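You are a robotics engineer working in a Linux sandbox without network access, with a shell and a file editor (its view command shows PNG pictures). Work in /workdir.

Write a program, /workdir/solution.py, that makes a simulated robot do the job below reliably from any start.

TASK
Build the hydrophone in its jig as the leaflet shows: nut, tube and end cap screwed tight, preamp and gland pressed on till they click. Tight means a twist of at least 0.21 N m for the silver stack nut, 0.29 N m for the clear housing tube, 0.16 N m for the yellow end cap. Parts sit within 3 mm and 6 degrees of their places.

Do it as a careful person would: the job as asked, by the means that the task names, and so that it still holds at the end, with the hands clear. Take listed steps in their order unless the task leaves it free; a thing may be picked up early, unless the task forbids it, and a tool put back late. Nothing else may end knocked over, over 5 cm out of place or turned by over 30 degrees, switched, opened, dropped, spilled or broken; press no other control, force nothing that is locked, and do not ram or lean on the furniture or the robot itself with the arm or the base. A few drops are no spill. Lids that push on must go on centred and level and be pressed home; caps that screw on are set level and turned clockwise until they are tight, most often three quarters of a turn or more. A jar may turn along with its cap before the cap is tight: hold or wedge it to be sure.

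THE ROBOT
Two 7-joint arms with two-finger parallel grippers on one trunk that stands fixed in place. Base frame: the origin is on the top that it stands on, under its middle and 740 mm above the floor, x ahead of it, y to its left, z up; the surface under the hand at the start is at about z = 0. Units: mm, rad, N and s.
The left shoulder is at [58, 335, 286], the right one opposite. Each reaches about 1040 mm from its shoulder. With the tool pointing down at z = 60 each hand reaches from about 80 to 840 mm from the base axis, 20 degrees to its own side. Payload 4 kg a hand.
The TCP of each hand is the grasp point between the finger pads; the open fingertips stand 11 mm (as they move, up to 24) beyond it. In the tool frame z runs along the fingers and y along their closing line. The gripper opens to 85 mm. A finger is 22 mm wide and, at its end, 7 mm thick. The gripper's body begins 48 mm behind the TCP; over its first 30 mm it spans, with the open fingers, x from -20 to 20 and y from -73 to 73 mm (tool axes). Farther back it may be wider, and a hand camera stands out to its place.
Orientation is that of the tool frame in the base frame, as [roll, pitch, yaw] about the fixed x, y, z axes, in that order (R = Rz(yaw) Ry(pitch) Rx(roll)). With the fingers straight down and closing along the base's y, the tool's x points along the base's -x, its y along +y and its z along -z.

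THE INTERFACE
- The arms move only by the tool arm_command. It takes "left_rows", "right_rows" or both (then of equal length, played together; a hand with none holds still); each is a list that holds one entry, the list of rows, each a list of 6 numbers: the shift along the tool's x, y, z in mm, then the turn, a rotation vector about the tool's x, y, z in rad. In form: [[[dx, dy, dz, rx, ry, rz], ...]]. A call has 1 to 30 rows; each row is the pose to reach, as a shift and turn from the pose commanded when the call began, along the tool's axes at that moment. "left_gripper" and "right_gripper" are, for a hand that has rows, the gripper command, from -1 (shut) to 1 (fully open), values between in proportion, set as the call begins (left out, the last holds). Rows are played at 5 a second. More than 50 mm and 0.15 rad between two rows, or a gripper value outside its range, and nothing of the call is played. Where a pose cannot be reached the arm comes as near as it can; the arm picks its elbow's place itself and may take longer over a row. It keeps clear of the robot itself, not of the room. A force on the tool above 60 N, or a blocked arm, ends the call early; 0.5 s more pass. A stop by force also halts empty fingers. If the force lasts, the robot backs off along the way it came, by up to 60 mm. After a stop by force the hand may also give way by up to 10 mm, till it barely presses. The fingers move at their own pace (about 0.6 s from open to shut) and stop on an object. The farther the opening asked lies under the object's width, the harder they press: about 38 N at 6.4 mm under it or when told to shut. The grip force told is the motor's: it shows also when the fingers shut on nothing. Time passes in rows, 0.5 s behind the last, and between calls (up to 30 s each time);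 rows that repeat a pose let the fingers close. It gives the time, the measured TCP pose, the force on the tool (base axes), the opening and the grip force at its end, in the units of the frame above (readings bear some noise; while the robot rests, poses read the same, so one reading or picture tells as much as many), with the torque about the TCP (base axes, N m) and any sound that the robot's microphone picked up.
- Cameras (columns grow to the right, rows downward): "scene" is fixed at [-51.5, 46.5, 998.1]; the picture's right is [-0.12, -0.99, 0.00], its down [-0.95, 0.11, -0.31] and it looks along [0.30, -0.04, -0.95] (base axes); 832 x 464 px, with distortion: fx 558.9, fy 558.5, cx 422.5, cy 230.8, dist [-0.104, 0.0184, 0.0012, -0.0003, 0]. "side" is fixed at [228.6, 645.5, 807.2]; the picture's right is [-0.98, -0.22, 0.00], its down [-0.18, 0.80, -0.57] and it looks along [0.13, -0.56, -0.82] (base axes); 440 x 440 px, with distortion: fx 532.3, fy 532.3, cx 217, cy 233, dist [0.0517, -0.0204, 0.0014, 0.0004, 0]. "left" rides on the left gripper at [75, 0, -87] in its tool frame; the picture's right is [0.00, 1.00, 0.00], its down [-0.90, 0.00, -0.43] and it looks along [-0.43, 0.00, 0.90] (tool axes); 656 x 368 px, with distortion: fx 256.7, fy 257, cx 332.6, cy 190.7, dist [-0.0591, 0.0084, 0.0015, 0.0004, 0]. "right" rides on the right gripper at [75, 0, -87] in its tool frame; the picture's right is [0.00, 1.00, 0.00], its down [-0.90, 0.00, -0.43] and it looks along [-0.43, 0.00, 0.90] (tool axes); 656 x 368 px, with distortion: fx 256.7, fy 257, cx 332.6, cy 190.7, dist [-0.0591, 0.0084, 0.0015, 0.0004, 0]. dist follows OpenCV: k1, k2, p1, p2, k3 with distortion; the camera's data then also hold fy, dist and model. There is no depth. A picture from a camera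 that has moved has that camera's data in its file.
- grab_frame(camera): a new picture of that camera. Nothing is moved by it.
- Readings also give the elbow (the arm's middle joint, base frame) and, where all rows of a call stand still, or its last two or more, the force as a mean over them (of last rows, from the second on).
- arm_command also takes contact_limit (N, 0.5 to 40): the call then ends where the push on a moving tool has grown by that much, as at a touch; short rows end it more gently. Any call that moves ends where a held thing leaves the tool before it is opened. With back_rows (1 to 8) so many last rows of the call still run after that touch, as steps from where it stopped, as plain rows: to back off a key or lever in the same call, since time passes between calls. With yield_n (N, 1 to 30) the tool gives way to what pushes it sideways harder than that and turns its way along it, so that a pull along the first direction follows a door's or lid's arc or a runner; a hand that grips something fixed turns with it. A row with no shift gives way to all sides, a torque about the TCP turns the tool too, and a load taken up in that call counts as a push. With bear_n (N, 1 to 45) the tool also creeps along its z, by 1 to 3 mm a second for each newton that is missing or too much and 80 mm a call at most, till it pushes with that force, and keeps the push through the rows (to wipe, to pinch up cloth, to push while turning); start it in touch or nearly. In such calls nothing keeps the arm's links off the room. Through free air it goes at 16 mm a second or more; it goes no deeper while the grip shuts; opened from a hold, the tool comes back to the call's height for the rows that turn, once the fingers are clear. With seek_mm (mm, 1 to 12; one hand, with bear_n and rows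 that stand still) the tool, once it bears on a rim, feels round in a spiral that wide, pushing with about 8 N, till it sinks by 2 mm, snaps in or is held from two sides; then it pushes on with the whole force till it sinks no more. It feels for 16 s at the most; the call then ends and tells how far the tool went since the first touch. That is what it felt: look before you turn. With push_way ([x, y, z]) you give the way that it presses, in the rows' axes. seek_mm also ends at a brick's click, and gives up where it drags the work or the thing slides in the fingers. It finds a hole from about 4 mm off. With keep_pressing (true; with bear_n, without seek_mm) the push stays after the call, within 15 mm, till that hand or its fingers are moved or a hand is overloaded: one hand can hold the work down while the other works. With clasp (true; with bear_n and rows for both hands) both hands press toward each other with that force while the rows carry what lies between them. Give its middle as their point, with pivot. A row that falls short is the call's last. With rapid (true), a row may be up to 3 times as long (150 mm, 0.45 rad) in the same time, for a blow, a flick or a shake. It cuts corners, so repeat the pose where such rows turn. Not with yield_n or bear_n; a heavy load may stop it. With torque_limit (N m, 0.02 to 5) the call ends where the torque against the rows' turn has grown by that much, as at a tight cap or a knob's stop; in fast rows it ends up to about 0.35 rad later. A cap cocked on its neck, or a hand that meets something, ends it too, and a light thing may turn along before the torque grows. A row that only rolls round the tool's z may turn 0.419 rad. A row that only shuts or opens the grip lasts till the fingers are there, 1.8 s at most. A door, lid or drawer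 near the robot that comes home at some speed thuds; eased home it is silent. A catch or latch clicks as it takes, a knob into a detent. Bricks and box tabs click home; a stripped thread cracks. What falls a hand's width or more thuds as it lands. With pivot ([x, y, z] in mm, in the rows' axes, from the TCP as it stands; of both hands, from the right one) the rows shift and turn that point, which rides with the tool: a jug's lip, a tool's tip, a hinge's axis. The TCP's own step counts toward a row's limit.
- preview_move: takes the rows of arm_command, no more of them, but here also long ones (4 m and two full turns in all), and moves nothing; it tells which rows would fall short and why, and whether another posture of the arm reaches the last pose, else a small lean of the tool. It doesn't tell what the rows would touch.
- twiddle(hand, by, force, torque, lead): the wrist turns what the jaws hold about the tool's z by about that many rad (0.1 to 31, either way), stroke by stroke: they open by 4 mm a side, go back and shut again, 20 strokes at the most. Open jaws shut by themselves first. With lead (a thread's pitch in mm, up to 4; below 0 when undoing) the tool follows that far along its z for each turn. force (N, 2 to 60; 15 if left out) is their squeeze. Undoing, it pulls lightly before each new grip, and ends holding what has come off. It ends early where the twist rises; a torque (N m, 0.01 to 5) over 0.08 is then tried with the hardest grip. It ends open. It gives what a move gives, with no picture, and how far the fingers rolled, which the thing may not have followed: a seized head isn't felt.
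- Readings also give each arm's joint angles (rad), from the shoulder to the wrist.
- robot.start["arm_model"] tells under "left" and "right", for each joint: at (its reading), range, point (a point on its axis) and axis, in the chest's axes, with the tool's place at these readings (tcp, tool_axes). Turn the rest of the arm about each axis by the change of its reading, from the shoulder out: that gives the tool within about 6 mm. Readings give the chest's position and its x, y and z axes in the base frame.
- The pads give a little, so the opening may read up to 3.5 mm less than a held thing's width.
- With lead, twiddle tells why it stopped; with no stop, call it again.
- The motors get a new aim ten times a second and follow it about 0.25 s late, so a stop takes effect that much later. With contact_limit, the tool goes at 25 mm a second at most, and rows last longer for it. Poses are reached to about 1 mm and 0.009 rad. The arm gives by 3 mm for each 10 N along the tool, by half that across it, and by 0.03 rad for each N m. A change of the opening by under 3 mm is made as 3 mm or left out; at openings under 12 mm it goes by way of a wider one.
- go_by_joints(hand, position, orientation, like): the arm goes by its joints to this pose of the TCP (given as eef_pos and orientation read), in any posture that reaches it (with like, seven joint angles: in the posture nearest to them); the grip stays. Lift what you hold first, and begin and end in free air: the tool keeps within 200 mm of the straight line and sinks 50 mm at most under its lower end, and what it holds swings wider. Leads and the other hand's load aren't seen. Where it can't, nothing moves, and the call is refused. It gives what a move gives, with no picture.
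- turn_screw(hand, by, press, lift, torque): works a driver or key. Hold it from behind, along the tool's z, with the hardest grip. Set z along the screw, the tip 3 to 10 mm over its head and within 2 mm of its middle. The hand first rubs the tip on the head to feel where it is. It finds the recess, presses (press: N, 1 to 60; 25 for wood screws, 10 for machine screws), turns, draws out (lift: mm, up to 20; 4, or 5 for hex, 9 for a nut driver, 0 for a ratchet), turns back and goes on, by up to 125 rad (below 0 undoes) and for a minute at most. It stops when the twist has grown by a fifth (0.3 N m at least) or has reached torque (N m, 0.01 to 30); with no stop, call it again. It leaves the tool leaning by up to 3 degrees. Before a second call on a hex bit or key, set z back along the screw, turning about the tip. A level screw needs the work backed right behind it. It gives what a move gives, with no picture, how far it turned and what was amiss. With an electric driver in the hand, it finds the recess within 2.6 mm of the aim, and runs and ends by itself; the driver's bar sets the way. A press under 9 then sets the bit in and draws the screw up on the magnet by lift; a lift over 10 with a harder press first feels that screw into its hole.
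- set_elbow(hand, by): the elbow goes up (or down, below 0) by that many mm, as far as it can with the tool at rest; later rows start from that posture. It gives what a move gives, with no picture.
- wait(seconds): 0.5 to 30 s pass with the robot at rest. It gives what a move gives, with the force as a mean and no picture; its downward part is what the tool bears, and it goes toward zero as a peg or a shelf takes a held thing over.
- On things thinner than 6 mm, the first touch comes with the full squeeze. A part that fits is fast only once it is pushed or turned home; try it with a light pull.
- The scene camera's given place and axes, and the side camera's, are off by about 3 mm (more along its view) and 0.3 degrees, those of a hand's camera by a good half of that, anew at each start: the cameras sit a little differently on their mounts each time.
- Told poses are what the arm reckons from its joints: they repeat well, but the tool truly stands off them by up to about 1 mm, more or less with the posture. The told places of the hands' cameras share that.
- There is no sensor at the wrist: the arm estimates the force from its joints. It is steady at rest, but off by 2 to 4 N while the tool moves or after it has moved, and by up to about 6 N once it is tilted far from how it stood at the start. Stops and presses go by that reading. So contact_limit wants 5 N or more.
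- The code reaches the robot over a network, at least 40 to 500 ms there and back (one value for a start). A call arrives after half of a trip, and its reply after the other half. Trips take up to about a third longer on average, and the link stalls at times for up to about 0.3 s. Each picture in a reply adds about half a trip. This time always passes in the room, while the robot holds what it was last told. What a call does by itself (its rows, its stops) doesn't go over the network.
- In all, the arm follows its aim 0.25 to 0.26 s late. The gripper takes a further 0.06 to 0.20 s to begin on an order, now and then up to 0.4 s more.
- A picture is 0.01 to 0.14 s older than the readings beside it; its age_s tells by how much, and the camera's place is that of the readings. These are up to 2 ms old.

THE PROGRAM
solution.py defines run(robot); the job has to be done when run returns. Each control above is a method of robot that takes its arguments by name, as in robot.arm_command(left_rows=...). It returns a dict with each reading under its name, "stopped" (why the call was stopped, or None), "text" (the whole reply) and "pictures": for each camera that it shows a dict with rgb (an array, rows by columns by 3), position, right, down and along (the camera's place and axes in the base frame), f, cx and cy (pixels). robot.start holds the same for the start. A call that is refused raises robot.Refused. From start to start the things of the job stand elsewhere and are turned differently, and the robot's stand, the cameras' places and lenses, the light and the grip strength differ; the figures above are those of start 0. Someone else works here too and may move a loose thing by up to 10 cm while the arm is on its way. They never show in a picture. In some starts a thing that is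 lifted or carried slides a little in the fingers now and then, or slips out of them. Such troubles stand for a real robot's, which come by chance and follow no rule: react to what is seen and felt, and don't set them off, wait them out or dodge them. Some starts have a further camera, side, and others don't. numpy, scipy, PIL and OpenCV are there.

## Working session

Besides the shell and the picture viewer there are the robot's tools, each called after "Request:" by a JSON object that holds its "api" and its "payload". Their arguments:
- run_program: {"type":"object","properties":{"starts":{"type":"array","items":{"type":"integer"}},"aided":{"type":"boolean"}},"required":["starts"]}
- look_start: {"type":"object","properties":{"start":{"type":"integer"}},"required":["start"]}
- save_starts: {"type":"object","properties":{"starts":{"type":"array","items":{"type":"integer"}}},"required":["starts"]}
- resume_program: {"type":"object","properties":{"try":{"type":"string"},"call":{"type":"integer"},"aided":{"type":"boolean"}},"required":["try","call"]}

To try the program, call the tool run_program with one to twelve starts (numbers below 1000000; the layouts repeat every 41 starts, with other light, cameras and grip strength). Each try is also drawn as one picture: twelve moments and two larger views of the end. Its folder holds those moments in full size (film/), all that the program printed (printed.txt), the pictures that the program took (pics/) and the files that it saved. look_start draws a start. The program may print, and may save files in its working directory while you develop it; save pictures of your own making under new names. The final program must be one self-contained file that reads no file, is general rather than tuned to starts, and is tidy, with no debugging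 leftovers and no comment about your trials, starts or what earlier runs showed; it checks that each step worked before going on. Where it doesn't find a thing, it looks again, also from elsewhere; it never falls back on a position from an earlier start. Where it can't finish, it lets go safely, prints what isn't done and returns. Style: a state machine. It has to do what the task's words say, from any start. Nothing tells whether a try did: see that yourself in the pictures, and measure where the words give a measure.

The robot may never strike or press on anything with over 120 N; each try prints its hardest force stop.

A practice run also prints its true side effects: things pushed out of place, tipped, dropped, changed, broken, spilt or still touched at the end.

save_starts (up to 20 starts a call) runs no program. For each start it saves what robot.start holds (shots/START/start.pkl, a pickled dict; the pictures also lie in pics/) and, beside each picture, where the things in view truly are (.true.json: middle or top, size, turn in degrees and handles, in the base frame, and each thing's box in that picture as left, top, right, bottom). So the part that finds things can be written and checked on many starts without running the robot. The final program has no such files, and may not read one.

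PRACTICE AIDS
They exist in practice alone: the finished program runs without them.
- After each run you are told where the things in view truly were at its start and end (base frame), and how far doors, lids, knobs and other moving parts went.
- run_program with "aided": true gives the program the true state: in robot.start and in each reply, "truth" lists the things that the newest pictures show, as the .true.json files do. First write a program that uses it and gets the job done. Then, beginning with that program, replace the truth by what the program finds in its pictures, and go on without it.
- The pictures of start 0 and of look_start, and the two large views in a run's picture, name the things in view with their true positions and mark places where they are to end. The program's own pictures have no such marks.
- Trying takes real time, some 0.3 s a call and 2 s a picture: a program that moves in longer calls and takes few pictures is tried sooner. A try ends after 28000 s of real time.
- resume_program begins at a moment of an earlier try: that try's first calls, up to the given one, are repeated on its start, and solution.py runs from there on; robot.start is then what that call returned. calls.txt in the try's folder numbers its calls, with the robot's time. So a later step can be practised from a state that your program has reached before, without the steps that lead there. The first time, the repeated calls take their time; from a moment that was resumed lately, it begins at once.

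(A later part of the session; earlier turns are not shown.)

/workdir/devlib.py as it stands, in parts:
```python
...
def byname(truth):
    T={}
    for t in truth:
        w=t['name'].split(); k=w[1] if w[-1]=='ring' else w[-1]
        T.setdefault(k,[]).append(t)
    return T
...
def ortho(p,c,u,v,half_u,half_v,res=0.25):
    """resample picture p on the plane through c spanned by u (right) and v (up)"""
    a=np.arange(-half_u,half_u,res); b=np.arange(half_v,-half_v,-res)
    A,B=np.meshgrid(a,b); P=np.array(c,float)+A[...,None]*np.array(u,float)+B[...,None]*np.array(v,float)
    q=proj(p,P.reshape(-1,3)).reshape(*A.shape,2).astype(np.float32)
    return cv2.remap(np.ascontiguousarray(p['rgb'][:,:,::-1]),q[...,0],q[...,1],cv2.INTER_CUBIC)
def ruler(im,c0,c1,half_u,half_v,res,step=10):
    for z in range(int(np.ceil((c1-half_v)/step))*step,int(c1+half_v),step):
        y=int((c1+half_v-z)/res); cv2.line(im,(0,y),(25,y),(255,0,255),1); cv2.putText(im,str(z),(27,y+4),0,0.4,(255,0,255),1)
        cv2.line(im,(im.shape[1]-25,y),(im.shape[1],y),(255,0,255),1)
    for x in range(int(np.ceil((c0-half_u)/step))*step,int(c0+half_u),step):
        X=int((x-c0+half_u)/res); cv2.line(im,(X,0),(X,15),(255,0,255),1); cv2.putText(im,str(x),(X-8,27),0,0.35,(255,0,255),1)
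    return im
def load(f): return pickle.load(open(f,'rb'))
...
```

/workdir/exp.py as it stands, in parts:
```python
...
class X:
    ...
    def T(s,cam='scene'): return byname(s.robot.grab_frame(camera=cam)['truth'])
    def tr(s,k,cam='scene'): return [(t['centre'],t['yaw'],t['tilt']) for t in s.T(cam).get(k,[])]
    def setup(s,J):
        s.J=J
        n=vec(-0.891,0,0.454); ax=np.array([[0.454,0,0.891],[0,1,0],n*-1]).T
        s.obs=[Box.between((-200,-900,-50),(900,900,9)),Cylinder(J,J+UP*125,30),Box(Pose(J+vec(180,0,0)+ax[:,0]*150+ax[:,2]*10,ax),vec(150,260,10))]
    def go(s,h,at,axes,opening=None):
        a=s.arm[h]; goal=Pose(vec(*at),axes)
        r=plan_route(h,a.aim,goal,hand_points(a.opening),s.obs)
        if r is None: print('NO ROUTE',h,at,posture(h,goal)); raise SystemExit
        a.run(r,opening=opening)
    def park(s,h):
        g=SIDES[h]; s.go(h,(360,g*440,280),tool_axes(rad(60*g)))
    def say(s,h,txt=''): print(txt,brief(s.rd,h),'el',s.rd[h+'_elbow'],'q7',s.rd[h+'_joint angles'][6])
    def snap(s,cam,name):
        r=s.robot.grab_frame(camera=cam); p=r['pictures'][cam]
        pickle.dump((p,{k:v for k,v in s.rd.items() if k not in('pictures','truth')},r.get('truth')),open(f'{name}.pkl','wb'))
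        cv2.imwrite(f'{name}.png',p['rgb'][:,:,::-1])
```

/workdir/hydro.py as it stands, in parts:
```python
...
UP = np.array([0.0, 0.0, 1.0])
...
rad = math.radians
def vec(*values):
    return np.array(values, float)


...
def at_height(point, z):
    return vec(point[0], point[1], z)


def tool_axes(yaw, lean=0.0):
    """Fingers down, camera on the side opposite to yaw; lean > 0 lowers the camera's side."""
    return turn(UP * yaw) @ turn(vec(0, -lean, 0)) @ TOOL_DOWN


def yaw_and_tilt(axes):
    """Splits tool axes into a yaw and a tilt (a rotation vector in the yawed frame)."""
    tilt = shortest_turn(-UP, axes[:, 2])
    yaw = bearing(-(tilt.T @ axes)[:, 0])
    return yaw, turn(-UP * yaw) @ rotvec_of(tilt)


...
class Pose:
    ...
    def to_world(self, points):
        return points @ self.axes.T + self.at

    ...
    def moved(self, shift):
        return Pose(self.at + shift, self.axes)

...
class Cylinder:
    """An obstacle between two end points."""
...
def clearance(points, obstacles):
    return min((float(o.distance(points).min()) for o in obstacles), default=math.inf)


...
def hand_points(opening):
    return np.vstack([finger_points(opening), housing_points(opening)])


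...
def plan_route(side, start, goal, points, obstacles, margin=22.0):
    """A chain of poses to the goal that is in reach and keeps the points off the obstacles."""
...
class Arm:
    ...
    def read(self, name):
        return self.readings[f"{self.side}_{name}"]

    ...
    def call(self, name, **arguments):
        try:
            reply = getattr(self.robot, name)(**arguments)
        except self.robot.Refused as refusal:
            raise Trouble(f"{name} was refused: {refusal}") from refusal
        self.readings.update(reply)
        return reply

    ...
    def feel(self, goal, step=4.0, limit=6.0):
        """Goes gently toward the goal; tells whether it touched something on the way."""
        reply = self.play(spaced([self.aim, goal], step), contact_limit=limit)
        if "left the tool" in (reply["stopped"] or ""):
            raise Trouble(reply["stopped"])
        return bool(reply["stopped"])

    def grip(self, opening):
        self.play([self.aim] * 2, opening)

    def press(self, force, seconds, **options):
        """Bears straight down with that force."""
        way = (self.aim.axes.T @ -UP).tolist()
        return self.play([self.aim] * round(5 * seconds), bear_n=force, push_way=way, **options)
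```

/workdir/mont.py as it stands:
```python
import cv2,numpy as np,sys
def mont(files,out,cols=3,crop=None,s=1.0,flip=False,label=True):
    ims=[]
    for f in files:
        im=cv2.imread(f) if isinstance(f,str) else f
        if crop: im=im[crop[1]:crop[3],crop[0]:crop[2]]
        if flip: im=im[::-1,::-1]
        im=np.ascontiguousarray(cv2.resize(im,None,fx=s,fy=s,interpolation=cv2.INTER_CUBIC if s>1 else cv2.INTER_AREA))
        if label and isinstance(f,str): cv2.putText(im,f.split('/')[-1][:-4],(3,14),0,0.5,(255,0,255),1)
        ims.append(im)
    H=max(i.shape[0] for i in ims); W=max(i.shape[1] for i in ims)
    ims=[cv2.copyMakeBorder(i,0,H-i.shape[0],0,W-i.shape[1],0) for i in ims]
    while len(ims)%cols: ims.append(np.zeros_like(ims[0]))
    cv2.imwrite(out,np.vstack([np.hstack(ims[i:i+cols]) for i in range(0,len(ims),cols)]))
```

Request:
{"api": "resume_program", "payload": {"try": "013_start1", "call": 38, "aided": true}}

```text
start 1: the program ran to its end; ended at 78 s after 4 calls; force stops 0; side effects: none; picture: runs/015_start1/film.png
truly, at the start (base frame, mm): red seal ring middle [395.0, 80.0, 20.0], turned -88.0 degrees; blue insulating sleeve middle [255.0, 82.0, 32.0], turned -92.0 degrees; cream piezo ring middle [310.0, 130.0, 21.0], turned -94.0 degrees; copper contact ring middle [235.0, -145.0, 20.0], turned -85.0 degrees; cream piezo ring middle [310.0, 200.0, 21.0], turned -89.0 degrees; copper contact ring middle [235.0, -215.0, 20.0], turned -89.0 degrees; cream piezo ring middle [235.0, 130.0, 21.0], turned -89.0 degrees; copper contact ring middle [310.0, -145.0, 20.0], turned -90.0 degrees; cream piezo ring middle [235.0, 200.0, 21.0], turned -94.0 degrees; brass tail weight middle [310.0, -215.0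, 16.0], turned -92.0 degrees; silver stack nut middle [166.0, -241.0, 16.0], turned -60.0 degrees; green preamp can middle [200.0, -293.0, 18.0], turned 91.0 degrees; clear housing tube middle [484.0, 192.0, 33.0], turned -76.0 degrees; yellow end cap middle [370.0, -317.0, 19.0], turned 98.0 degrees; black cable gland middle [427.0, -187.0, 18.0], turned -138.0 degrees; hydrophone leaflet middle [593.0, -60.0, 133.0], turned -92.0 degrees
truly, at the end (base frame, mm): red seal ring middle [304.0, -40.0, 22.0], turned 154.0 degrees; blue insulating sleeve middle [255.0, 82.0, 32.0], turned -92.0 degrees; cream piezo ring middle [310.0, 130.0, 21.0], turned -94.0 degrees; copper contact ring middle [235.0, -145.0, 20.0], turned -85.0 degrees; cream piezo ring middle [310.0, 200.0, 21.0], turned -89.0 degrees; copper contact ring middle [235.0, -215.0, 20.0], turned -89.0 degrees; cream piezo ring middle [235.0, 130.0, 21.0], turned -89.0 degrees; copper contact ring middle [310.0, -145.0, 20.0], turned -90.0 degrees; cream piezo ring middle [235.0, 200.0, 21.0], turned -94.0 degrees; brass tail weight middle [310.0, -215.0, 16.0], turned -92.0 degrees; silver stack nut middle [166.0, -241.0, 16.0], turned -60.0 degrees; green preamp can middle [200.0, -293.0, 18.0], turned 91.0 degrees; clear housing tube middle [396.0, 160.0, 65.0], turned -17.0 degrees; yellow end cap middle [370.0, -317.0, 19.0], turned 98.0 degrees; black cable gland middle [427.0, -187.0, 18.0], turned -138.0 degrees; hydrophone foot middle [305.0, -40.0, 66.0], turned -90.0 degrees
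[445.9, 201.4, 125.1] [-0.    1.05  0.  ] [-0.471, 1.255, -0.895, 1.255, 0.042, 1.599, 2.166] [411.0, 517.8, 420.9] Posture(elbow=array([423.06043194, 359.05140623, 494.31085159]), wrist=array([651.64174517, 374.11111017, 278.82526377]), roll=0.4478614497323597, slack=0.2388253984719424) [0.0, 0.1, 1.4] None
[447.9, 207.6, 131.0] [-0.    1.02  0.  ] [-0.482, 1.223, -0.895, 1.269, 0.051, 1.59, 2.159] [405.2, 519.7, 433.9] Posture(elbow=array([416.36921978, 360.87566144, 505.41502332]), wrist=array([648.63458519, 377.64613063, 294.03432082]), roll=0.4555570346039625, slack=0.2543479523645962) [0.0, 1.9, 1.1] None
[446.3, 218.9, 137.1] [0.02 0.97 0.  ] [-0.492, 1.182, -0.89, 1.288, 0.068, 1.59, 2.152] [398.1, 520.1, 450.0] Posture(elbow=array([407.8577456 , 362.60447914, 518.54795328]), wrist=array([643.85186876, 381.22488967, 311.49650038]), roll=0.46666373901744124, slack=0.2666637390174409) [0.8, 0.9, 0.7] None
[441.5, 225.7, 135.7] [0.02 0.96 0.  ] [-0.503, 1.178, -0.89, 1.304, 0.08, 1.59, 2.164] [395.1, 523.0, 452.1] Posture(elbow=array([405.96355873, 364.22289255, 521.17734659]), wrist=array([640.34347399, 383.90673273, 312.39791332]), roll=0.4476967984275793, slack=0.24769679842757908) [-0.2, 1.9, 0.4] stopped in row 1 (left hand): the arm was blocked (hand on something outside); the commanded pose is now the measured one
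t: 77.1
left_eef_pos: [441.5, 225.7, 135.7]
left_orientation: [3.119, -0.963, -2.442]
left_contact_force: [-0.2, 1.9, 0.4]
left_moment: [-0.1, -0.01, 0.29]
left_width: 85.3
left_grip_force: 0.0
left_joint angles: [-0.503, 1.178, -0.89, 1.304, 0.08, 1.59, 2.164]
left_elbow: [395.1, 523.0, 452.1]
right_eef_pos: [359.8, -440.3, 280.2]
right_orientation: [-3.14, -0.001, 2.098]
right_contact_force: [-0.1, -0.2, -0.2]
right_moment: [0.23, 0.02, 0.01]
right_width: 85.3
right_grip_force: 0.0
right_joint angles: [-1.26, 0.161, -1.021, 1.859, 0.145, 1.204, 2.29]
right_elbow: [70.9, -391.0, 702.1]
left joints allow a turn about the tool's z of: [1.745, -6.109]
the left wrist leant on something, up to 38 N
chest position: [-0.1, -0.1, 285.9]
chest axes: [[1.0, 0.0001, 0.0], [-0.0001, 1.0, 0.0], [0.0, 0.0, 1.0]]
hardest press of base, trunk or arm so far: 34 N
stops so far: 1
stopped in row 1 (left hand): the arm was blocked (hand on something outside); the commanded pose is now the measured one
```

```bash
cd /workdir; cat > solution.py <<'E'
import sys; sys.path.insert(0,'/workdir')
from exp import *
def run(robot):
    x=X(robot); J=vec(305,-40,0); x.setup(J)
    r='right'
    for k,(at,yw,ln) in enumerate([((400,-200,330),40,60),((400,-200,330),0,60),((400,-300,330),-40,60),((380,-100,330),60,60)]):
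        x.go(r,at,tool_axes(rad(yw),rad(ln))); x.snap(r,f'room{k}'); x.say(r)
E
```

```text
(no output)
```

Request:
{"api": "resume_program", "payload": {"try": "013_start1", "call": 38, "aided": true}}

```text
start 1: the program ran to its end; ended at 74 s after 0 calls; force stops 0; side effects: none; picture: runs/016_start1/film.png
truly, at the start (base frame, mm): red seal ring middle [395.0, 80.0, 20.0], turned -88.0 degrees; blue insulating sleeve middle [255.0, 82.0, 32.0], turned -92.0 degrees; cream piezo ring middle [310.0, 130.0, 21.0], turned -94.0 degrees; copper contact ring middle [235.0, -145.0, 20.0], turned -85.0 degrees; cream piezo ring middle [310.0, 200.0, 21.0], turned -89.0 degrees; copper contact ring middle [235.0, -215.0, 20.0], turned -89.0 degrees; cream piezo ring middle [235.0, 130.0, 21.0], turned -89.0 degrees; copper contact ring middle [310.0, -145.0, 20.0], turned -90.0 degrees; cream piezo ring middle [235.0, 200.0, 21.0], turned -94.0 degrees; brass tail weight middle [310.0, -215.0, 16.0], turned -92.0 degrees; silver stack nut middle [166.0, -241.0, 16.0], turned -60.0 degrees; green preamp can middle [200.0, -293.0, 18.0], turned 91.0 degrees; clear housing tube middle [484.0, 192.0, 33.0], turned -76.0 degrees; yellow end cap middle [370.0, -317.0, 19.0], turned 98.0 degrees; black cable gland middle [427.0, -187.0, 18.0], turned -138.0 degrees; hydrophone leaflet middle [593.0, -60.0, 133.0], turned -92.0 degrees
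truly, at the end (base frame, mm): red seal ring middle [304.0, -40.0, 22.0], turned 154.0 degrees; blue insulating sleeve middle [255.0, 82.0, 32.0], turned -92.0 degrees; cream piezo ring middle [310.0, 130.0, 21.0], turned -94.0 degrees; copper contact ring middle [235.0, -145.0, 20.0], turned -85.0 degrees; cream piezo ring middle [310.0, 200.0, 21.0], turned -89.0 degrees; copper contact ring middle [235.0, -215.0, 20.0], turned -89.0 degrees; cream piezo ring middle [235.0, 130.0, 21.0], turned -89.0 degrees; copper contact ring middle [310.0, -145.0, 20.0], turned -90.0 degrees; cream piezo ring middle [235.0, 200.0, 21.0], turned -94.0 degrees; brass tail weight middle [310.0, -215.0, 16.0], turned -92.0 degrees; silver stack nut middle [166.0, -241.0, 16.0], turned -60.0 degrees; green preamp can middle [200.0, -293.0, 18.0], turned 91.0 degrees; clear housing tube middle [396.0, 160.0, 65.0], turned -17.0 degrees; yellow end cap middle [370.0, -317.0, 19.0], turned 98.0 degrees; black cable gland middle [427.0, -187.0, 18.0], turned -138.0 degrees; hydrophone foot middle [305.0, -40.0, 66.0], turned -90.0 degrees
NO ROUTE right (400, -200, 330) Posture(elbow=array([ -29.02424568, -311.2566087 ,  697.22260642]), wrist=array([ 194.67338304, -372.28948856,  484.75      ]), roll=2.1250481049179806, slack=np.float64(-0.1192689191724466))
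```

```bash
cd /workdir; cat > solution.py <<'E'
import sys; sys.path.insert(0,'/workdir')
from exp import *
def run(robot):
    x=X(robot); J=vec(305,-40,0); x.setup(J)
    r='right'
    for k,(at,yw,ln) in enumerate([((480,-60,360),50,60),((520,-200,360),15,60),((500,-480,360),-30,60)]):
        try: x.go(r,at,tool_axes(rad(yw),rad(ln))); x.snap(r,f'room{k}'); x.say(r)
        except SystemExit: pass
E
```

```text
(no output)
```

Request:
{"api": "resume_program", "payload": {"try": "013_start1", "call": 38, "aided": true}}

```text
start 1: the program crashed; ended at 91 s after 4 calls; force stops 0; side effects: none; picture: runs/017_start1/film.png
truly, at the start (base frame, mm): red seal ring middle [395.0, 80.0, 20.0], turned -88.0 degrees; blue insulating sleeve middle [255.0, 82.0, 32.0], turned -92.0 degrees; cream piezo ring middle [310.0, 130.0, 21.0], turned -94.0 degrees; copper contact ring middle [235.0, -145.0, 20.0], turned -85.0 degrees; cream piezo ring middle [310.0, 200.0, 21.0], turned -89.0 degrees; copper contact ring middle [235.0, -215.0, 20.0], turned -89.0 degrees; cream piezo ring middle [235.0, 130.0, 21.0], turned -89.0 degrees; copper contact ring middle [310.0, -145.0, 20.0], turned -90.0 degrees; cream piezo ring middle [235.0, 200.0, 21.0], turned -94.0 degrees; brass tail weight middle [310.0, -215.0, 16.0], turned -92.0 degrees; silver stack nut middle [166.0, -241.0, 16.0], turned -60.0 degrees; green preamp can middle [200.0, -293.0, 18.0], turned 91.0 degrees; clear housing tube middle [484.0, 192.0, 33.0], turned -76.0 degrees; yellow end cap middle [370.0, -317.0, 19.0], turned 98.0 degrees; black cable gland middle [427.0, -187.0, 18.0], turned -138.0 degrees; hydrophone leaflet middle [593.0, -60.0, 133.0], turned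 -92.0 degrees
truly, at the end (base frame, mm): red seal ring middle [304.0, -40.0, 22.0], turned 154.0 degrees; blue insulating sleeve middle [255.0, 82.0, 32.0], turned -92.0 degrees; cream piezo ring middle [310.0, 130.0, 21.0], turned -94.0 degrees; copper contact ring middle [235.0, -145.0, 20.0], turned -85.0 degrees; cream piezo ring middle [310.0, 200.0, 21.0], turned -89.0 degrees; copper contact ring middle [235.0, -215.0, 20.0], turned -89.0 degrees; cream piezo ring middle [235.0, 130.0, 21.0], turned -89.0 degrees; copper contact ring middle [310.0, -145.0, 20.0], turned -90.0 degrees; cream piezo ring middle [235.0, 200.0, 21.0], turned -94.0 degrees; brass tail weight middle [310.0, -215.0, 16.0], turned -92.0 degrees; silver stack nut middle [166.0, -241.0, 16.0], turned -60.0 degrees; green preamp can middle [200.0, -293.0, 18.0], turned 91.0 degrees; clear housing tube middle [396.0, 160.0, 65.0], turned -17.0 degrees; yellow end cap middle [370.0, -317.0, 19.0], turned 98.0 degrees; black cable gland middle [427.0, -187.0, 18.0], turned -138.0 degrees; hydrophone foot middle [305.0, -40.0, 66.0], turned -90.0 degrees
 r t=82.7 p=[479.7, -60.5, 360.6] F=[1.3, -1.3, 2.5] Mz=0.32 w=85.3 gf=0.1   el [69.1, -338.0, 705.8] q7 -1.141
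NO ROUTE right (520, -200, 360) Posture(elbow=array([  23.08861212, -346.28097696,  705.39830061]), wrist=array([ 261.09820399, -269.37252716,  514.75      ]), roll=3.447256916072117, slack=-0.20774438054247124)
Traceback (most recent call last):
  File "solution.py", line 7, in run
    try: x.go(r,at,tool_axes(rad(yw),rad(ln))); x.snap(r,f'room{k}'); x.say(r)
         ~~~~^^^^^^^^^^^^^^^^^^^^^^^^^^^^^^^^^
  File "/workdir/exp.py", line 19, in go
    a.run(r,opening=opening)
    ~~~~~^^^^^^^^^^^^^^^^^^^
  File "/workdir/hydro.py", line 333, in run
    raise Trouble(f"the {self.side} hand fell short of its aim")
hydro.Trouble: the right hand fell short of its aim
```

View /workdir/runs/017_start1/room0.png

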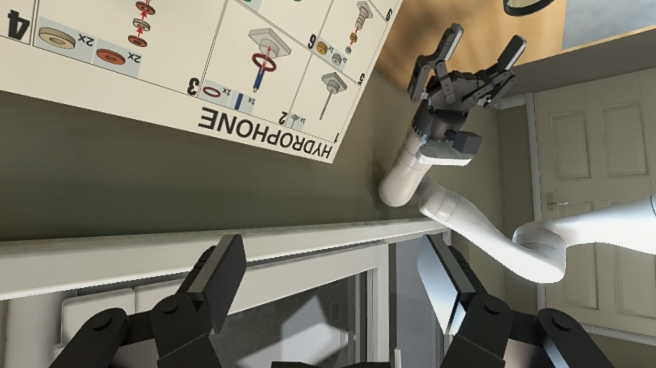

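```bash
cd /workdir
cat > solution.py <<'E'
import sys; sys.path.insert(0,'/workdir')
from exp import *
def run(robot):
    x=X(robot); J=vec(305,-40,0); x.setup(J)
    h='left'; a=x.arm[h]; a.opening=85
    c=vec(*x.T()['tube'][0]['centre']); S=at_height(c,0)
    y0,t0=yaw_and_tilt(a.aim.axes)
    a.run([a.aim.moved(vec(-10,90,0)),a.aim.moved(vec(-90,110,20)),Pose(vec(420,320,280),tool_axes(y0))]); x.say(h)
    x.obs.append(Cylinder(S,S+UP*121,28))
    x.go(h,(430,330,300),tool_axes(rad(90)))
    r='right'
    R=tool_axes(rad(35),rad(45)); x.go(r,S+vec(-50,-45,170),R); x.snap(r,'tube_side'); x.say(r)
    R=tool_axes(rad(30),rad(50)); x.go(r,S+vec(-30,-90,250),R); x.say(r)
    for k,yw in enumerate((35,125)):
        x.go(h,S+vec(100,110,170),tool_axes(rad(yw))); x.snap(r,f'hand{k}')
    x.park(r)
    R=tool_axes(rad(90)); c=vec(*x.T()['tube'][0]['centre'])
    x.go(h,at_height(c,170)-R[:,0]*75,R); x.snap(h,'tube_top')
    x.go(h,at_height(c,170),R,opening=80); a.feel(Pose(at_height(c,121-12),R),8); a.grip(0); x.say(h,'regrip')
    x.obs.pop()
    a.run([a.aim.moved(UP*130)],25); x.go(h,J+UP*(130+100),R); x.snap(h,'tube_held')
    print(a.feel(Pose(J+UP*(45+100),R),8),a.feel(Pose(J+UP*(15+100),R),2)); x.say(h,'on boss'); print(x.tr('tube'))
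    a.press(6,1.6); x.say(h,'bear'); print(x.tr('tube'))
    for i in range(6):
        q=a.call('twiddle',hand=h,by=4,lead=2,torque=0.4,force=15); x.say(h); print(x.tr('tube'))
        if q['stopped']: break
E
```

```text
(no output)
```

Request:
{"api": "resume_program", "payload": {"try": "013_start1", "call": 38, "aided": true}}

```text
start 1: the program ran to its end; ended at 229 s after 35 calls; force stops 0; side effects: none; picture: runs/018_start1/film.png
truly, at the start (base frame, mm): red seal ring middle [395.0, 80.0, 20.0], turned -88.0 degrees; blue insulating sleeve middle [255.0, 82.0, 32.0], turned -92.0 degrees; cream piezo ring middle [310.0, 130.0, 21.0], turned -94.0 degrees; copper contact ring middle [235.0, -145.0, 20.0], turned -85.0 degrees; cream piezo ring middle [310.0, 200.0, 21.0], turned -89.0 degrees; copper contact ring middle [235.0, -215.0, 20.0], turned -89.0 degrees; cream piezo ring middle [235.0, 130.0, 21.0], turned -89.0 degrees; copper contact ring middle [310.0, -145.0, 20.0], turned -90.0 degrees; cream piezo ring middle [235.0, 200.0, 21.0], turned -94.0 degrees; brass tail weight middle [310.0, -215.0, 16.0], turned -92.0 degrees; silver stack nut middle [166.0, -241.0, 16.0], turned -60.0 degrees; green preamp can middle [200.0, -293.0, 18.0], turned 91.0 degrees; clear housing tube middle [484.0, 192.0, 33.0], turned -76.0 degrees; yellow end cap middle [370.0, -317.0, 19.0], turned 98.0 degrees; black cable gland middle [427.0, -187.0, 18.0], turned -138.0 degrees; hydrophone leaflet middle [593.0, -60.0, 133.0], turned -92.0 degrees
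truly, at the end (base frame, mm): red seal ring middle [304.0, -41.0, 21.0], turned 155.0 degrees; blue insulating sleeve middle [255.0, 82.0, 32.0], turned -92.0 degrees; cream piezo ring middle [310.0, 130.0, 21.0], turned -94.0 degrees; copper contact ring middle [235.0, -145.0, 20.0], turned -85.0 degrees; cream piezo ring middle [310.0, 200.0, 21.0], turned -89.0 degrees; copper contact ring middle [235.0, -215.0, 20.0], turned -89.0 degrees; cream piezo ring middle [235.0, 130.0, 21.0], turned -89.0 degrees; copper contact ring middle [310.0, -145.0, 20.0], turned -90.0 degrees; cream piezo ring middle [235.0, 200.0, 21.0], turned -94.0 degrees; brass tail weight middle [310.0, -215.0, 16.0], turned -92.0 degrees; silver stack nut middle [166.0, -241.0, 16.0], turned -60.0 degrees; green preamp can middle [200.0, -293.0, 18.0], turned 91.0 degrees; clear housing tube middle [305.0, -40.0, 80.0], turned -15.0 degrees; yellow end cap middle [370.0, -317.0, 19.0], turned 98.0 degrees; black cable gland middle [427.0, -187.0, 18.0], turned -138.0 degrees; hydrophone foot middle [305.0, -40.0, 66.0], turned -89.0 degrees
 l t=77.6 p=[420.3, 318.9, 280.6] F=[-1.0, 1.2, -1.2] Mz=-0.02 w=85.3 gf=0.1   el [141.2, 425.7, 687.9] q7 2.098
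 r t=84.3 p=[344.5, 115.5, 170.8] F=[1.1, -0.4, 2.5] Mz=0.14 w=85.3 gf=0.0   el [-3.9, -106.1, 636.9] q7 2.459
 r t=86.3 p=[365.1, 70.3, 250.0] F=[2.0, -2.0, 2.0] Mz=0.36 w=85.3 gf=0.0   el [-39.0, -167.9, 661.9] q7 2.471
regrip l t=106.7 p=[395.8, 159.9, 109.2] F=[0.4, 1.9, 0.0] Mz=0.21 w=52.9 gf=45.0   el [272.0, 334.9, 649.0] q7 0.634
False True
on boss l t=118.7 p=[305.3, -40.1, 128.7] F=[-0.4, 1.3, 0.0] Mz=0.37 w=52.9 gf=45.0 stopped in row 12 (left hand): the force on the tool changed by as muc  el [275.0, 209.0, 627.0] q7 0.147
[([305.0, -40.0, 84.0], -17.0, 0)]
bear l t=121.4 p=[305.3, -40.1, 128.7] F=[-0.8, 2.2, 4.3] Mz=0.37 w=52.9 gf=44.4   el [273.9, 209.1, 626.8] q7 0.147
[([305.0, -40.0, 84.0], -17.0, 0)]
 l t=141.6 p=[305.4, -40.8, 128.0] F=[-1.4, -0.7, -0.4] Mz=0.1 w=65.9 gf=0.1  ['fingers rolled: 3.997', 'strokes: 3'] el [292.1, 214.7, 617.9] q7 0.906
[([305.0, -40.0, 83.0], 113.0, 0)]
 l t=162.2 p=[305.7, -41.0, 126.8] F=[-1.4, -0.3, -2.1] Mz=0.14 w=65.9 gf=0.0  ['fingers rolled: 3.997', 'strokes: 3'] el [316.0, 223.9, 603.0] q7 1.649
[([305.0, -40.0, 83.0], -116.0, 0)]
 l t=181.6 p=[304.8, -40.8, 126.1] F=[-1.6, -0.3, 0.0] Mz=0.07 w=65.9 gf=0.0  ['fingers rolled: 3.997', 'strokes: 2'] el [346.0, 233.8, 579.9] q7 2.377
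[([305.0, -40.0, 82.0], 15.0, 0)]
 l t=211.2 p=[305.1, -40.1, 125.7] F=[0.1, 0.3, -0.1] Mz=0.16 w=65.9 gf=0.1  ['fingers rolled: 3.997', 'strokes: 3'] el [241.0, 189.0, 638.8] q7 0.483
[([305.0, -40.0, 81.0], 145.0, 0)]
 l t=228.5 p=[304.7, -40.5, 125.9] F=[-0.8, 0.1, -1.4] Mz=0.09 w=66.2 gf=0.1 the twist at the wrist rose to the torque asked for ['fingers rolled: 2.374', 'strokes: 3', 'stopped: the twist at the wrist rose to the torque asked for'] el [318.1, 225.9, 601.9] q7 1.99
[([305.0, -40.0, 80.0], -15.0, 0)]
```

```bash
cd /workdir; python -c "
from mont import mont
d='runs/018_start1/'
mont([d+f+'.png' for f in ['tube_side','hand0','hand1','tube_top']],'v/a.png',2,flip=True)"; tail -3 runs/018_start1/calls.txt
```

```text
71 211.4 s grab_frame
72 228.5 s twiddle
73 228.7 s grab_frame
```

View /workdir/v/a.png

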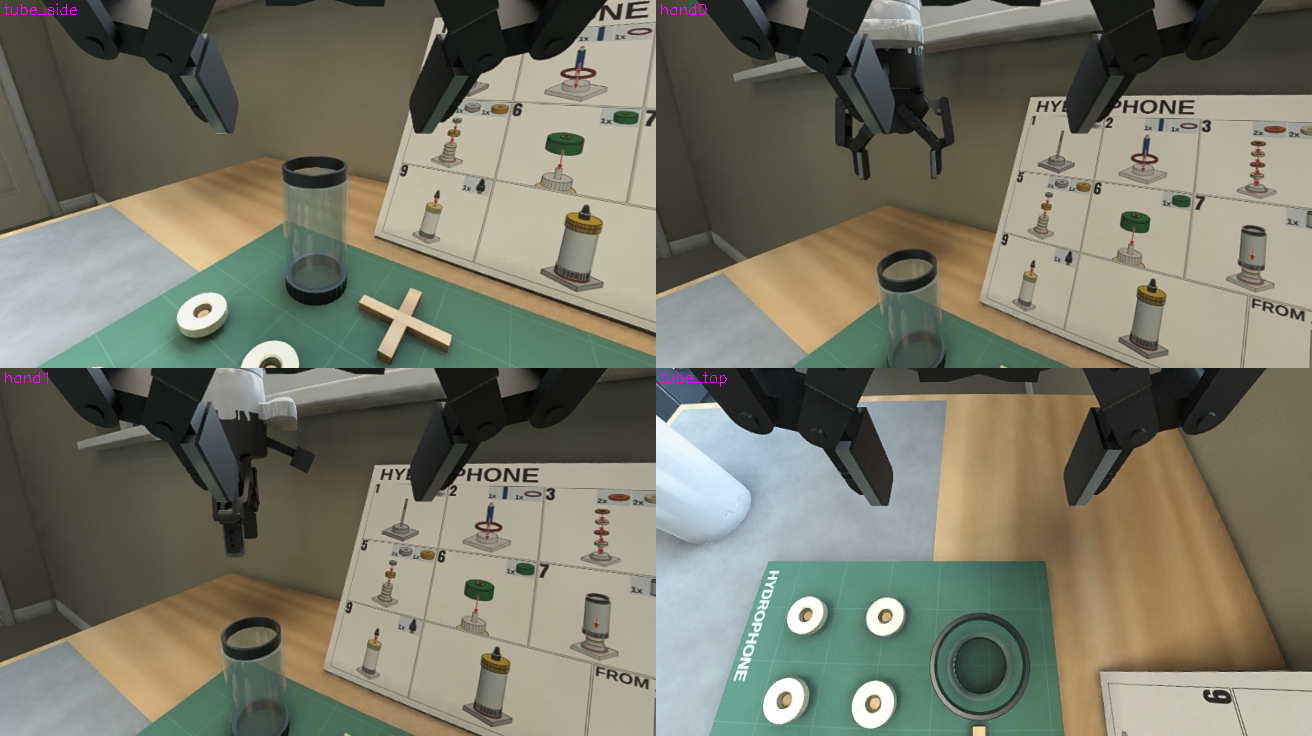

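```bash
cd /workdir; cat > solution.py <<'E'
import sys; sys.path.insert(0,'/workdir')
from exp import *
def run(robot):
    x=X(robot); J=vec(305,-40,0); x.setup(J)
    h='left'; a=x.arm[h]; a.opening=66
    a.run([a.aim.moved(UP*80)],20); x.obs.append(Cylinder(J,J+UP*160,30)); x.park(h)
    h='right'; a=x.arm[h]
    g=vec(*x.T()['gland'][0]['centre'])
    R=tool_axes(rad(0))
    x.go(h,at_height(g,60)-R[:,0]*75,R); x.snap(h,'gland_top'); x.say(h)
    c=vec(*x.T()['cap'][0]['centre'])
    x.go(h,at_height(c,90)-R[:,0]*75,R); x.snap(h,'cap_top')
    x.go(h,at_height(c,70),R,opening=76); a.feel(Pose(at_height(c,33),R),8); a.grip(0); x.say(h,'grip')
    a.run([a.aim.moved(UP*170)],25); x.obs.pop(); x.go(h,J+UP*(185),R); x.snap(h,'cap_held')
    print(a.feel(Pose(J+UP*(165),R),8),a.feel(Pose(J+UP*(135),R),2)); x.say(h,'on tube'); print(x.tr('cap'))
    a.press(6,1.6); x.say(h,'bear'); print(x.tr('cap'))
    for i in range(6):
        q=a.call('twiddle',hand=h,by=4,lead=1.5,torque=0.24,force=15); x.say(h); print(x.tr('cap'),x.tr('tube'))
        if q['stopped']: break
    a.run([a.aim.moved(UP*60)],20)
    x.go(h,at_height(J,200)-R[:,0]*75,R); x.snap(h,'cap_on')
E
```

```text
(no output)
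```

Request:
{"api": "resume_program", "payload": {"try": "018_start1", "call": 73, "aided": true}}

```text
start 1: the program ran to its end; ended at 239 s after 6 calls; force stops 0; side effects: none; picture: runs/019_start1/film.png
truly, at the start (base frame, mm): red seal ring middle [395.0, 80.0, 20.0], turned -88.0 degrees; blue insulating sleeve middle [255.0, 82.0, 32.0], turned -92.0 degrees; cream piezo ring middle [310.0, 130.0, 21.0], turned -94.0 degrees; copper contact ring middle [235.0, -145.0, 20.0], turned -85.0 degrees; cream piezo ring middle [310.0, 200.0, 21.0], turned -89.0 degrees; copper contact ring middle [235.0, -215.0, 20.0], turned -89.0 degrees; cream piezo ring middle [235.0, 130.0, 21.0], turned -89.0 degrees; copper contact ring middle [310.0, -145.0, 20.0], turned -90.0 degrees; cream piezo ring middle [235.0, 200.0, 21.0], turned -94.0 degrees; brass tail weight middle [310.0, -215.0, 16.0], turned -92.0 degrees; silver stack nut middle [166.0, -241.0, 16.0], turned -60.0 degrees; green preamp can middle [200.0, -293.0, 18.0], turned 91.0 degrees; clear housing tube middle [484.0, 192.0, 33.0], turned -76.0 degrees; yellow end cap middle [370.0, -317.0, 19.0], turned 98.0 degrees; black cable gland middle [427.0, -187.0, 18.0], turned -138.0 degrees; hydrophone leaflet middle [593.0, -60.0, 133.0], turned -92.0 degrees
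truly, at the end (base frame, mm): red seal ring middle [304.0, -41.0, 21.0], turned 155.0 degrees; blue insulating sleeve middle [255.0, 82.0, 32.0], turned -92.0 degrees; cream piezo ring middle [310.0, 130.0, 21.0], turned -94.0 degrees; copper contact ring middle [235.0, -145.0, 20.0], turned -85.0 degrees; cream piezo ring middle [310.0, 200.0, 21.0], turned -89.0 degrees; copper contact ring middle [235.0, -215.0, 20.0], turned -89.0 degrees; cream piezo ring middle [235.0, 130.0, 21.0], turned -89.0 degrees; copper contact ring middle [310.0, -145.0, 20.0], turned -90.0 degrees; cream piezo ring middle [235.0, 200.0, 21.0], turned -94.0 degrees; brass tail weight middle [310.0, -215.0, 16.0], turned -92.0 degrees; silver stack nut middle [166.0, -241.0, 16.0], turned -60.0 degrees; green preamp can middle [200.0, -293.0, 18.0], turned 91.0 degrees; clear housing tube middle [305.0, -40.0, 80.0], turned -15.0 degrees; yellow end cap middle [370.0, -317.0, 19.0], turned 98.0 degrees; black cable gland middle [367.0, -123.0, 19.0], turned -137.0 degrees; hydrophone leaflet middle [593.0, -60.0, 133.0], turned -92.0 degrees
 r t=238.0 p=[501.3, -186.2, 59.4] F=[-1.1, -0.2, 1.1] Mz=-0.02 w=85.3 gf=0.1   el [370.7, -395.0, 562.0] q7 2.159
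NO ROUTE right [ 445. -317.   90.] Posture(elbow=array([ 261.22791436, -325.54753887,  654.57843915]), wrist=array([ 445. , -317. ,  399.5]), roll=6.236707175828584, slack=-0.15352186864899764)
```

```bash
cd /workdir; cat > solution.py <<'E'
import sys; sys.path.insert(0,'/workdir')
from exp import *
def run(robot):
    x=X(robot); J=vec(305,-40,0); x.setup(J); x.obs.append(Cylinder(J,J+UP*160,30))
    h='right'; a=x.arm[h]
    g=vec(*x.T()['gland'][0]['centre'])
    R=tool_axes(rad(90))
    x.go(h,at_height(g,60)-R[:,0]*75,R); x.snap(h,'gland_top'); x.say(h)
    c=vec(*x.T()['cap'][0]['centre'])
    x.go(h,at_height(c,90)-R[:,0]*75,R); x.snap(h,'cap_top')
    c=vec(*x.T()['cap'][0]['centre'])
    x.go(h,at_height(c,70),R,opening=76); a.feel(Pose(at_height(c,33),R),8); a.grip(0); x.say(h,'grip')
    a.run([a.aim.moved(UP*170)],25); x.obs.pop(); x.go(h,J+UP*(185),R); x.snap(h,'cap_held')
    print(a.feel(Pose(J+UP*(165),R),8),a.feel(Pose(J+UP*(135),R),2)); x.say(h,'on tube'); print(x.tr('cap'))
    a.press(6,1.6); x.say(h,'bear'); print(x.tr('cap'))
    for i in range(6):
        q=a.call('twiddle',hand=h,by=4,lead=1.5,torque=0.24,force=15); x.say(h); print(x.tr('cap'),x.tr('tube'))
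        if q['stopped']: break
    a.aim=a.pose
    a.run([a.aim.moved(UP*60)],20)
    x.go(h,at_height(J,200)-R[:,0]*75,R); x.snap(h,'cap_on')
E
tail -3 runs/019_start1/calls.txt
```

```text
77 238.0 s arm_command
78 238.2 s grab_frame
79 238.7 s grab_frame
```

Request:
{"api": "resume_program", "payload": {"try": "019_start1", "call": 79, "aided": true}}

```text
start 1: the program crashed; ended at 249 s after 3 calls; force stops 0; side effects: hy tube is still touched; picture: runs/020_start1/film.png
truly, at the start (base frame, mm): red seal ring middle [395.0, 80.0, 20.0], turned -88.0 degrees; blue insulating sleeve middle [255.0, 82.0, 32.0], turned -92.0 degrees; cream piezo ring middle [310.0, 130.0, 21.0], turned -94.0 degrees; copper contact ring middle [235.0, -145.0, 20.0], turned -85.0 degrees; cream piezo ring middle [310.0, 200.0, 21.0], turned -89.0 degrees; copper contact ring middle [235.0, -215.0, 20.0], turned -89.0 degrees; cream piezo ring middle [235.0, 130.0, 21.0], turned -89.0 degrees; copper contact ring middle [310.0, -145.0, 20.0], turned -90.0 degrees; cream piezo ring middle [235.0, 200.0, 21.0], turned -94.0 degrees; brass tail weight middle [310.0, -215.0, 16.0], turned -92.0 degrees; silver stack nut middle [166.0, -241.0, 16.0], turned -60.0 degrees; green preamp can middle [200.0, -293.0, 18.0], turned 91.0 degrees; clear housing tube middle [484.0, 192.0, 33.0], turned -76.0 degrees; yellow end cap middle [370.0, -317.0, 19.0], turned 98.0 degrees; black cable gland middle [427.0, -187.0, 18.0], turned -138.0 degrees; hydrophone leaflet middle [593.0, -60.0, 133.0], turned -92.0 degrees
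truly, at the end (base frame, mm): red seal ring middle [304.0, -38.0, 31.0], turned 155.0 degrees; blue insulating sleeve middle [255.0, 82.0, 32.0], turned -92.0 degrees; cream piezo ring middle [310.0, 130.0, 21.0], turned -94.0 degrees; copper contact ring middle [235.0, -145.0, 20.0], turned -85.0 degrees; cream piezo ring middle [310.0, 200.0, 21.0], turned -89.0 degrees; copper contact ring middle [235.0, -215.0, 20.0], turned -89.0 degrees; cream piezo ring middle [235.0, 130.0, 21.0], turned -89.0 degrees; copper contact ring middle [310.0, -145.0, 20.0], turned -90.0 degrees; cream piezo ring middle [235.0, 200.0, 21.0], turned -94.0 degrees; brass tail weight middle [310.0, -215.0, 16.0], turned -92.0 degrees; silver stack nut middle [166.0, -241.0, 16.0], turned -60.0 degrees; green preamp can middle [200.0, -293.0, 18.0], turned 91.0 degrees; clear housing tube middle [304.0, -21.0, 87.0], turned -15.0 degrees; yellow end cap middle [370.0, -317.0, 19.0], turned 98.0 degrees; black cable gland middle [367.0, -123.0, 19.0], turned -137.0 degrees; hydrophone foot middle [304.0, -25.0, 74.0], turned -90.0 degrees
Traceback (most recent call last):
  File "solution.py", line 8, in run
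    x.go(h,at_height(g,60)-R[:,0]*75,R); x.snap(h,'gland_top'); x.say(h)
    ~~~~^^^^^^^^^^^^^^^^^^^^^^^^^^^^^^^
  File "/workdir/exp.py", line 19, in go
    a.run(r,opening=opening)
    ~~~~~^^^^^^^^^^^^^^^^^^^
  File "/workdir/hydro.py", line 333, in run
    raise Trouble(f"the {self.side} hand fell short of its aim")
hydro.Trouble: the right hand fell short of its aim
```

```bash
cd /workdir
python - <<'E'
s=open('exp.py').read()
s=s.replace("        r=plan_route(","        if clearance(goal.to_world(hand_points(a.opening)),s.obs)<0: print('GOAL HITS',h,at); raise SystemExit\n        r=plan_route(")
open('exp.py','w').write(s)
s=open('solution.py').read()
s=s.replace("    R=tool_axes(rad(90))\n","    R=tool_axes(rad(-90))\n    a.run([a.aim.moved(UP*150)])\n")
s=s.replace("at_height(g,60)","at_height(g,80)")
open('solution.py','w').write(s)
E
```

```text
(no output)
```

Request:
{"api": "resume_program", "payload": {"try": "019_start1", "call": 79, "aided": true}}

```text
start 1: the program ran to its end; ended at 385 s after 37 calls; force stops 0; side effects: none; picture: runs/021_start1/film.png
truly, at the start (base frame, mm): red seal ring middle [395.0, 80.0, 20.0], turned -88.0 degrees; blue insulating sleeve middle [255.0, 82.0, 32.0], turned -92.0 degrees; cream piezo ring middle [310.0, 130.0, 21.0], turned -94.0 degrees; copper contact ring middle [235.0, -145.0, 20.0], turned -85.0 degrees; cream piezo ring middle [310.0, 200.0, 21.0], turned -89.0 degrees; copper contact ring middle [235.0, -215.0, 20.0], turned -89.0 degrees; cream piezo ring middle [235.0, 130.0, 21.0], turned -89.0 degrees; copper contact ring middle [310.0, -145.0, 20.0], turned -90.0 degrees; cream piezo ring middle [235.0, 200.0, 21.0], turned -94.0 degrees; brass tail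 weight middle [310.0, -215.0, 16.0], turned -92.0 degrees; silver stack nut middle [166.0, -241.0, 16.0], turned -60.0 degrees; green preamp can middle [200.0, -293.0, 18.0], turned 91.0 degrees; clear housing tube middle [484.0, 192.0, 33.0], turned -76.0 degrees; yellow end cap middle [370.0, -317.0, 19.0], turned 98.0 degrees; black cable gland middle [427.0, -187.0, 18.0], turned -138.0 degrees; hydrophone leaflet middle [593.0, -60.0, 133.0], turned -92.0 degrees
truly, at the end (base frame, mm): red seal ring middle [304.0, -41.0, 21.0], turned 155.0 degrees; blue insulating sleeve middle [255.0, 82.0, 32.0], turned -92.0 degrees; cream piezo ring middle [310.0, 130.0, 21.0], turned -94.0 degrees; copper contact ring middle [235.0, -145.0, 20.0], turned -85.0 degrees; cream piezo ring middle [310.0, 200.0, 21.0], turned -89.0 degrees; copper contact ring middle [235.0, -215.0, 20.0], turned -89.0 degrees; cream piezo ring middle [235.0, 130.0, 21.0], turned -89.0 degrees; copper contact ring middle [310.0, -145.0, 20.0], turned -90.0 degrees; cream piezo ring middle [235.0, 200.0, 21.0], turned -94.0 degrees; brass tail weight middle [310.0, -215.0, 16.0], turned -92.0 degrees; silver stack nut middle [166.0, -241.0, 16.0], turned -60.0 degrees; green preamp can middle [200.0, -293.0, 18.0], turned 91.0 degrees; clear housing tube middle [305.0, -40.0, 80.0], turned -15.0 degrees; yellow end cap middle [305.0, -40.0, 136.0], turned 101.0 degrees; black cable gland middle [367.0, -123.0, 19.0], turned -137.0 degrees; hydrophone foot middle [305.0, -40.0, 66.0], turned -89.0 degrees
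 r t=244.6 p=[366.8, -197.9, 80.1] F=[-0.3, 0.3, 1.0] Mz=-0.02 w=85.3 gf=0.0   el [258.9, -324.0, 657.1] q7 0.747
grip r t=253.7 p=[369.7, -316.7, 33.4] F=[-0.3, 0.1, 0.8] Mz=0.12 w=57.6 gf=44.8   el [284.1, -383.1, 638.0] q7 0.979
False True
on tube r t=263.1 p=[304.9, -39.5, 154.9] F=[1.7, -0.1, 0.6] Mz=0.04 w=57.6 gf=44.5 stopped in row 7 (right hand): the force on the tool changed by as muc  el [238.0, -274.2, 662.9] q7 0.298
[([305.0, -40.0, 141.0], 98.0, 0)]
bear r t=265.8 p=[305.1, -39.4, 154.9] F=[0.8, -1.0, 5.3] Mz=0.01 w=57.6 gf=44.4   el [238.0, -274.2, 662.9] q7 0.302
[([305.0, -40.0, 141.0], 98.0, 0)]
 r t=276.4 p=[303.9, -41.0, 151.8] F=[-0.7, 0.0, 1.1] Mz=0.04 w=71.6 gf=0.0  ['fingers rolled: 3.997', 'strokes: 2'] el [120.0, -182.3, 675.0] q7 -3.056
[([305.0, -40.0, 140.0], -131.0, 0)] [([305.0, -40.0, 80.0], -15.0, 0)]
 r t=307.8 p=[305.9, -40.8, 151.2] F=[-0.4, -0.1, 1.0] Mz=-0.03 w=71.3 gf=0.0  ['fingers rolled: 3.997', 'strokes: 3'] el [110.9, -167.8, 671.0] q7 -0.693
[([305.0, -40.0, 139.0], 0.0, 0)] [([305.0, -40.0, 80.0], -16.0, 0)]
 r t=329.3 p=[305.7, -40.3, 150.3] F=[-0.1, -0.2, 0.4] Mz=0.01 w=71.6 gf=0.1  ['fingers rolled: 3.997', 'strokes: 3'] el [103.1, -156.9, 667.0] q7 -1.484
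[([305.0, -40.0, 138.0], 132.0, 0)] [([305.0, -40.0, 80.0], -16.0, 0)]
 r t=351.1 p=[304.9, -42.2, 149.9] F=[-0.3, -0.5, 0.7] Mz=-0.01 w=71.6 gf=0.0  ['fingers rolled: 3.997', 'strokes: 3'] el [91.0, -140.9, 660.8] q7 -2.227
[([305.0, -40.0, 137.0], -97.0, 0)] [([305.0, -40.0, 80.0], -16.0, 0)]
 r t=378.2 p=[305.3, -39.9, 150.5] F=[-1.1, 0.4, 1.2] Mz=-0.11 w=71.6 gf=0.0 the twist at the wrist rose to the torque asked for ['fingers rolled: 2.513', 'strokes: 3', 'stopped: the twist at the wrist rose to the torque asked for'] el [134.0, -185.1, 673.9] q7 -1.134
[([305.0, -40.0, 136.0], 101.0, 0)] [([305.0, -40.0, 80.0], -15.0, 0)]
```

```bash
cd /workdir; python -c "
from mont import mont
import cv2,numpy as np
from devlib import *
d='runs/021_start1/'
p,rd,tr=load(d+'gland_top.pkl'); g=byname(tr)['gland'][0]; print(g)
a=np.radians(g['yaw']-90); u=np.array([np.cos(a),np.sin(a),0]); v=np.array([-u[1],u[0],0])
im=ruler(ortho(p,g['centre'],u,v,32,18,0.1),0,0,32,18,0.1,5)
mont([d+'gland_top.png',im,d+'cap_top.png',d+'cap_on.png'],'v/a.png',2)"; tail -3 runs/021_start1/calls.txt
```

```text
{'name': 'black cable gland', 'centre': [367.0, -123.0, 19.0], 'size': [19.0, 19.0, 39.0], 'yaw': -137.0, 'tilt': 90, 'foot_top_z': [8.0, 29.0]}
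114 380.5 s arm_command
115 384.9 s arm_command
116 385.2 s grab_frame
```

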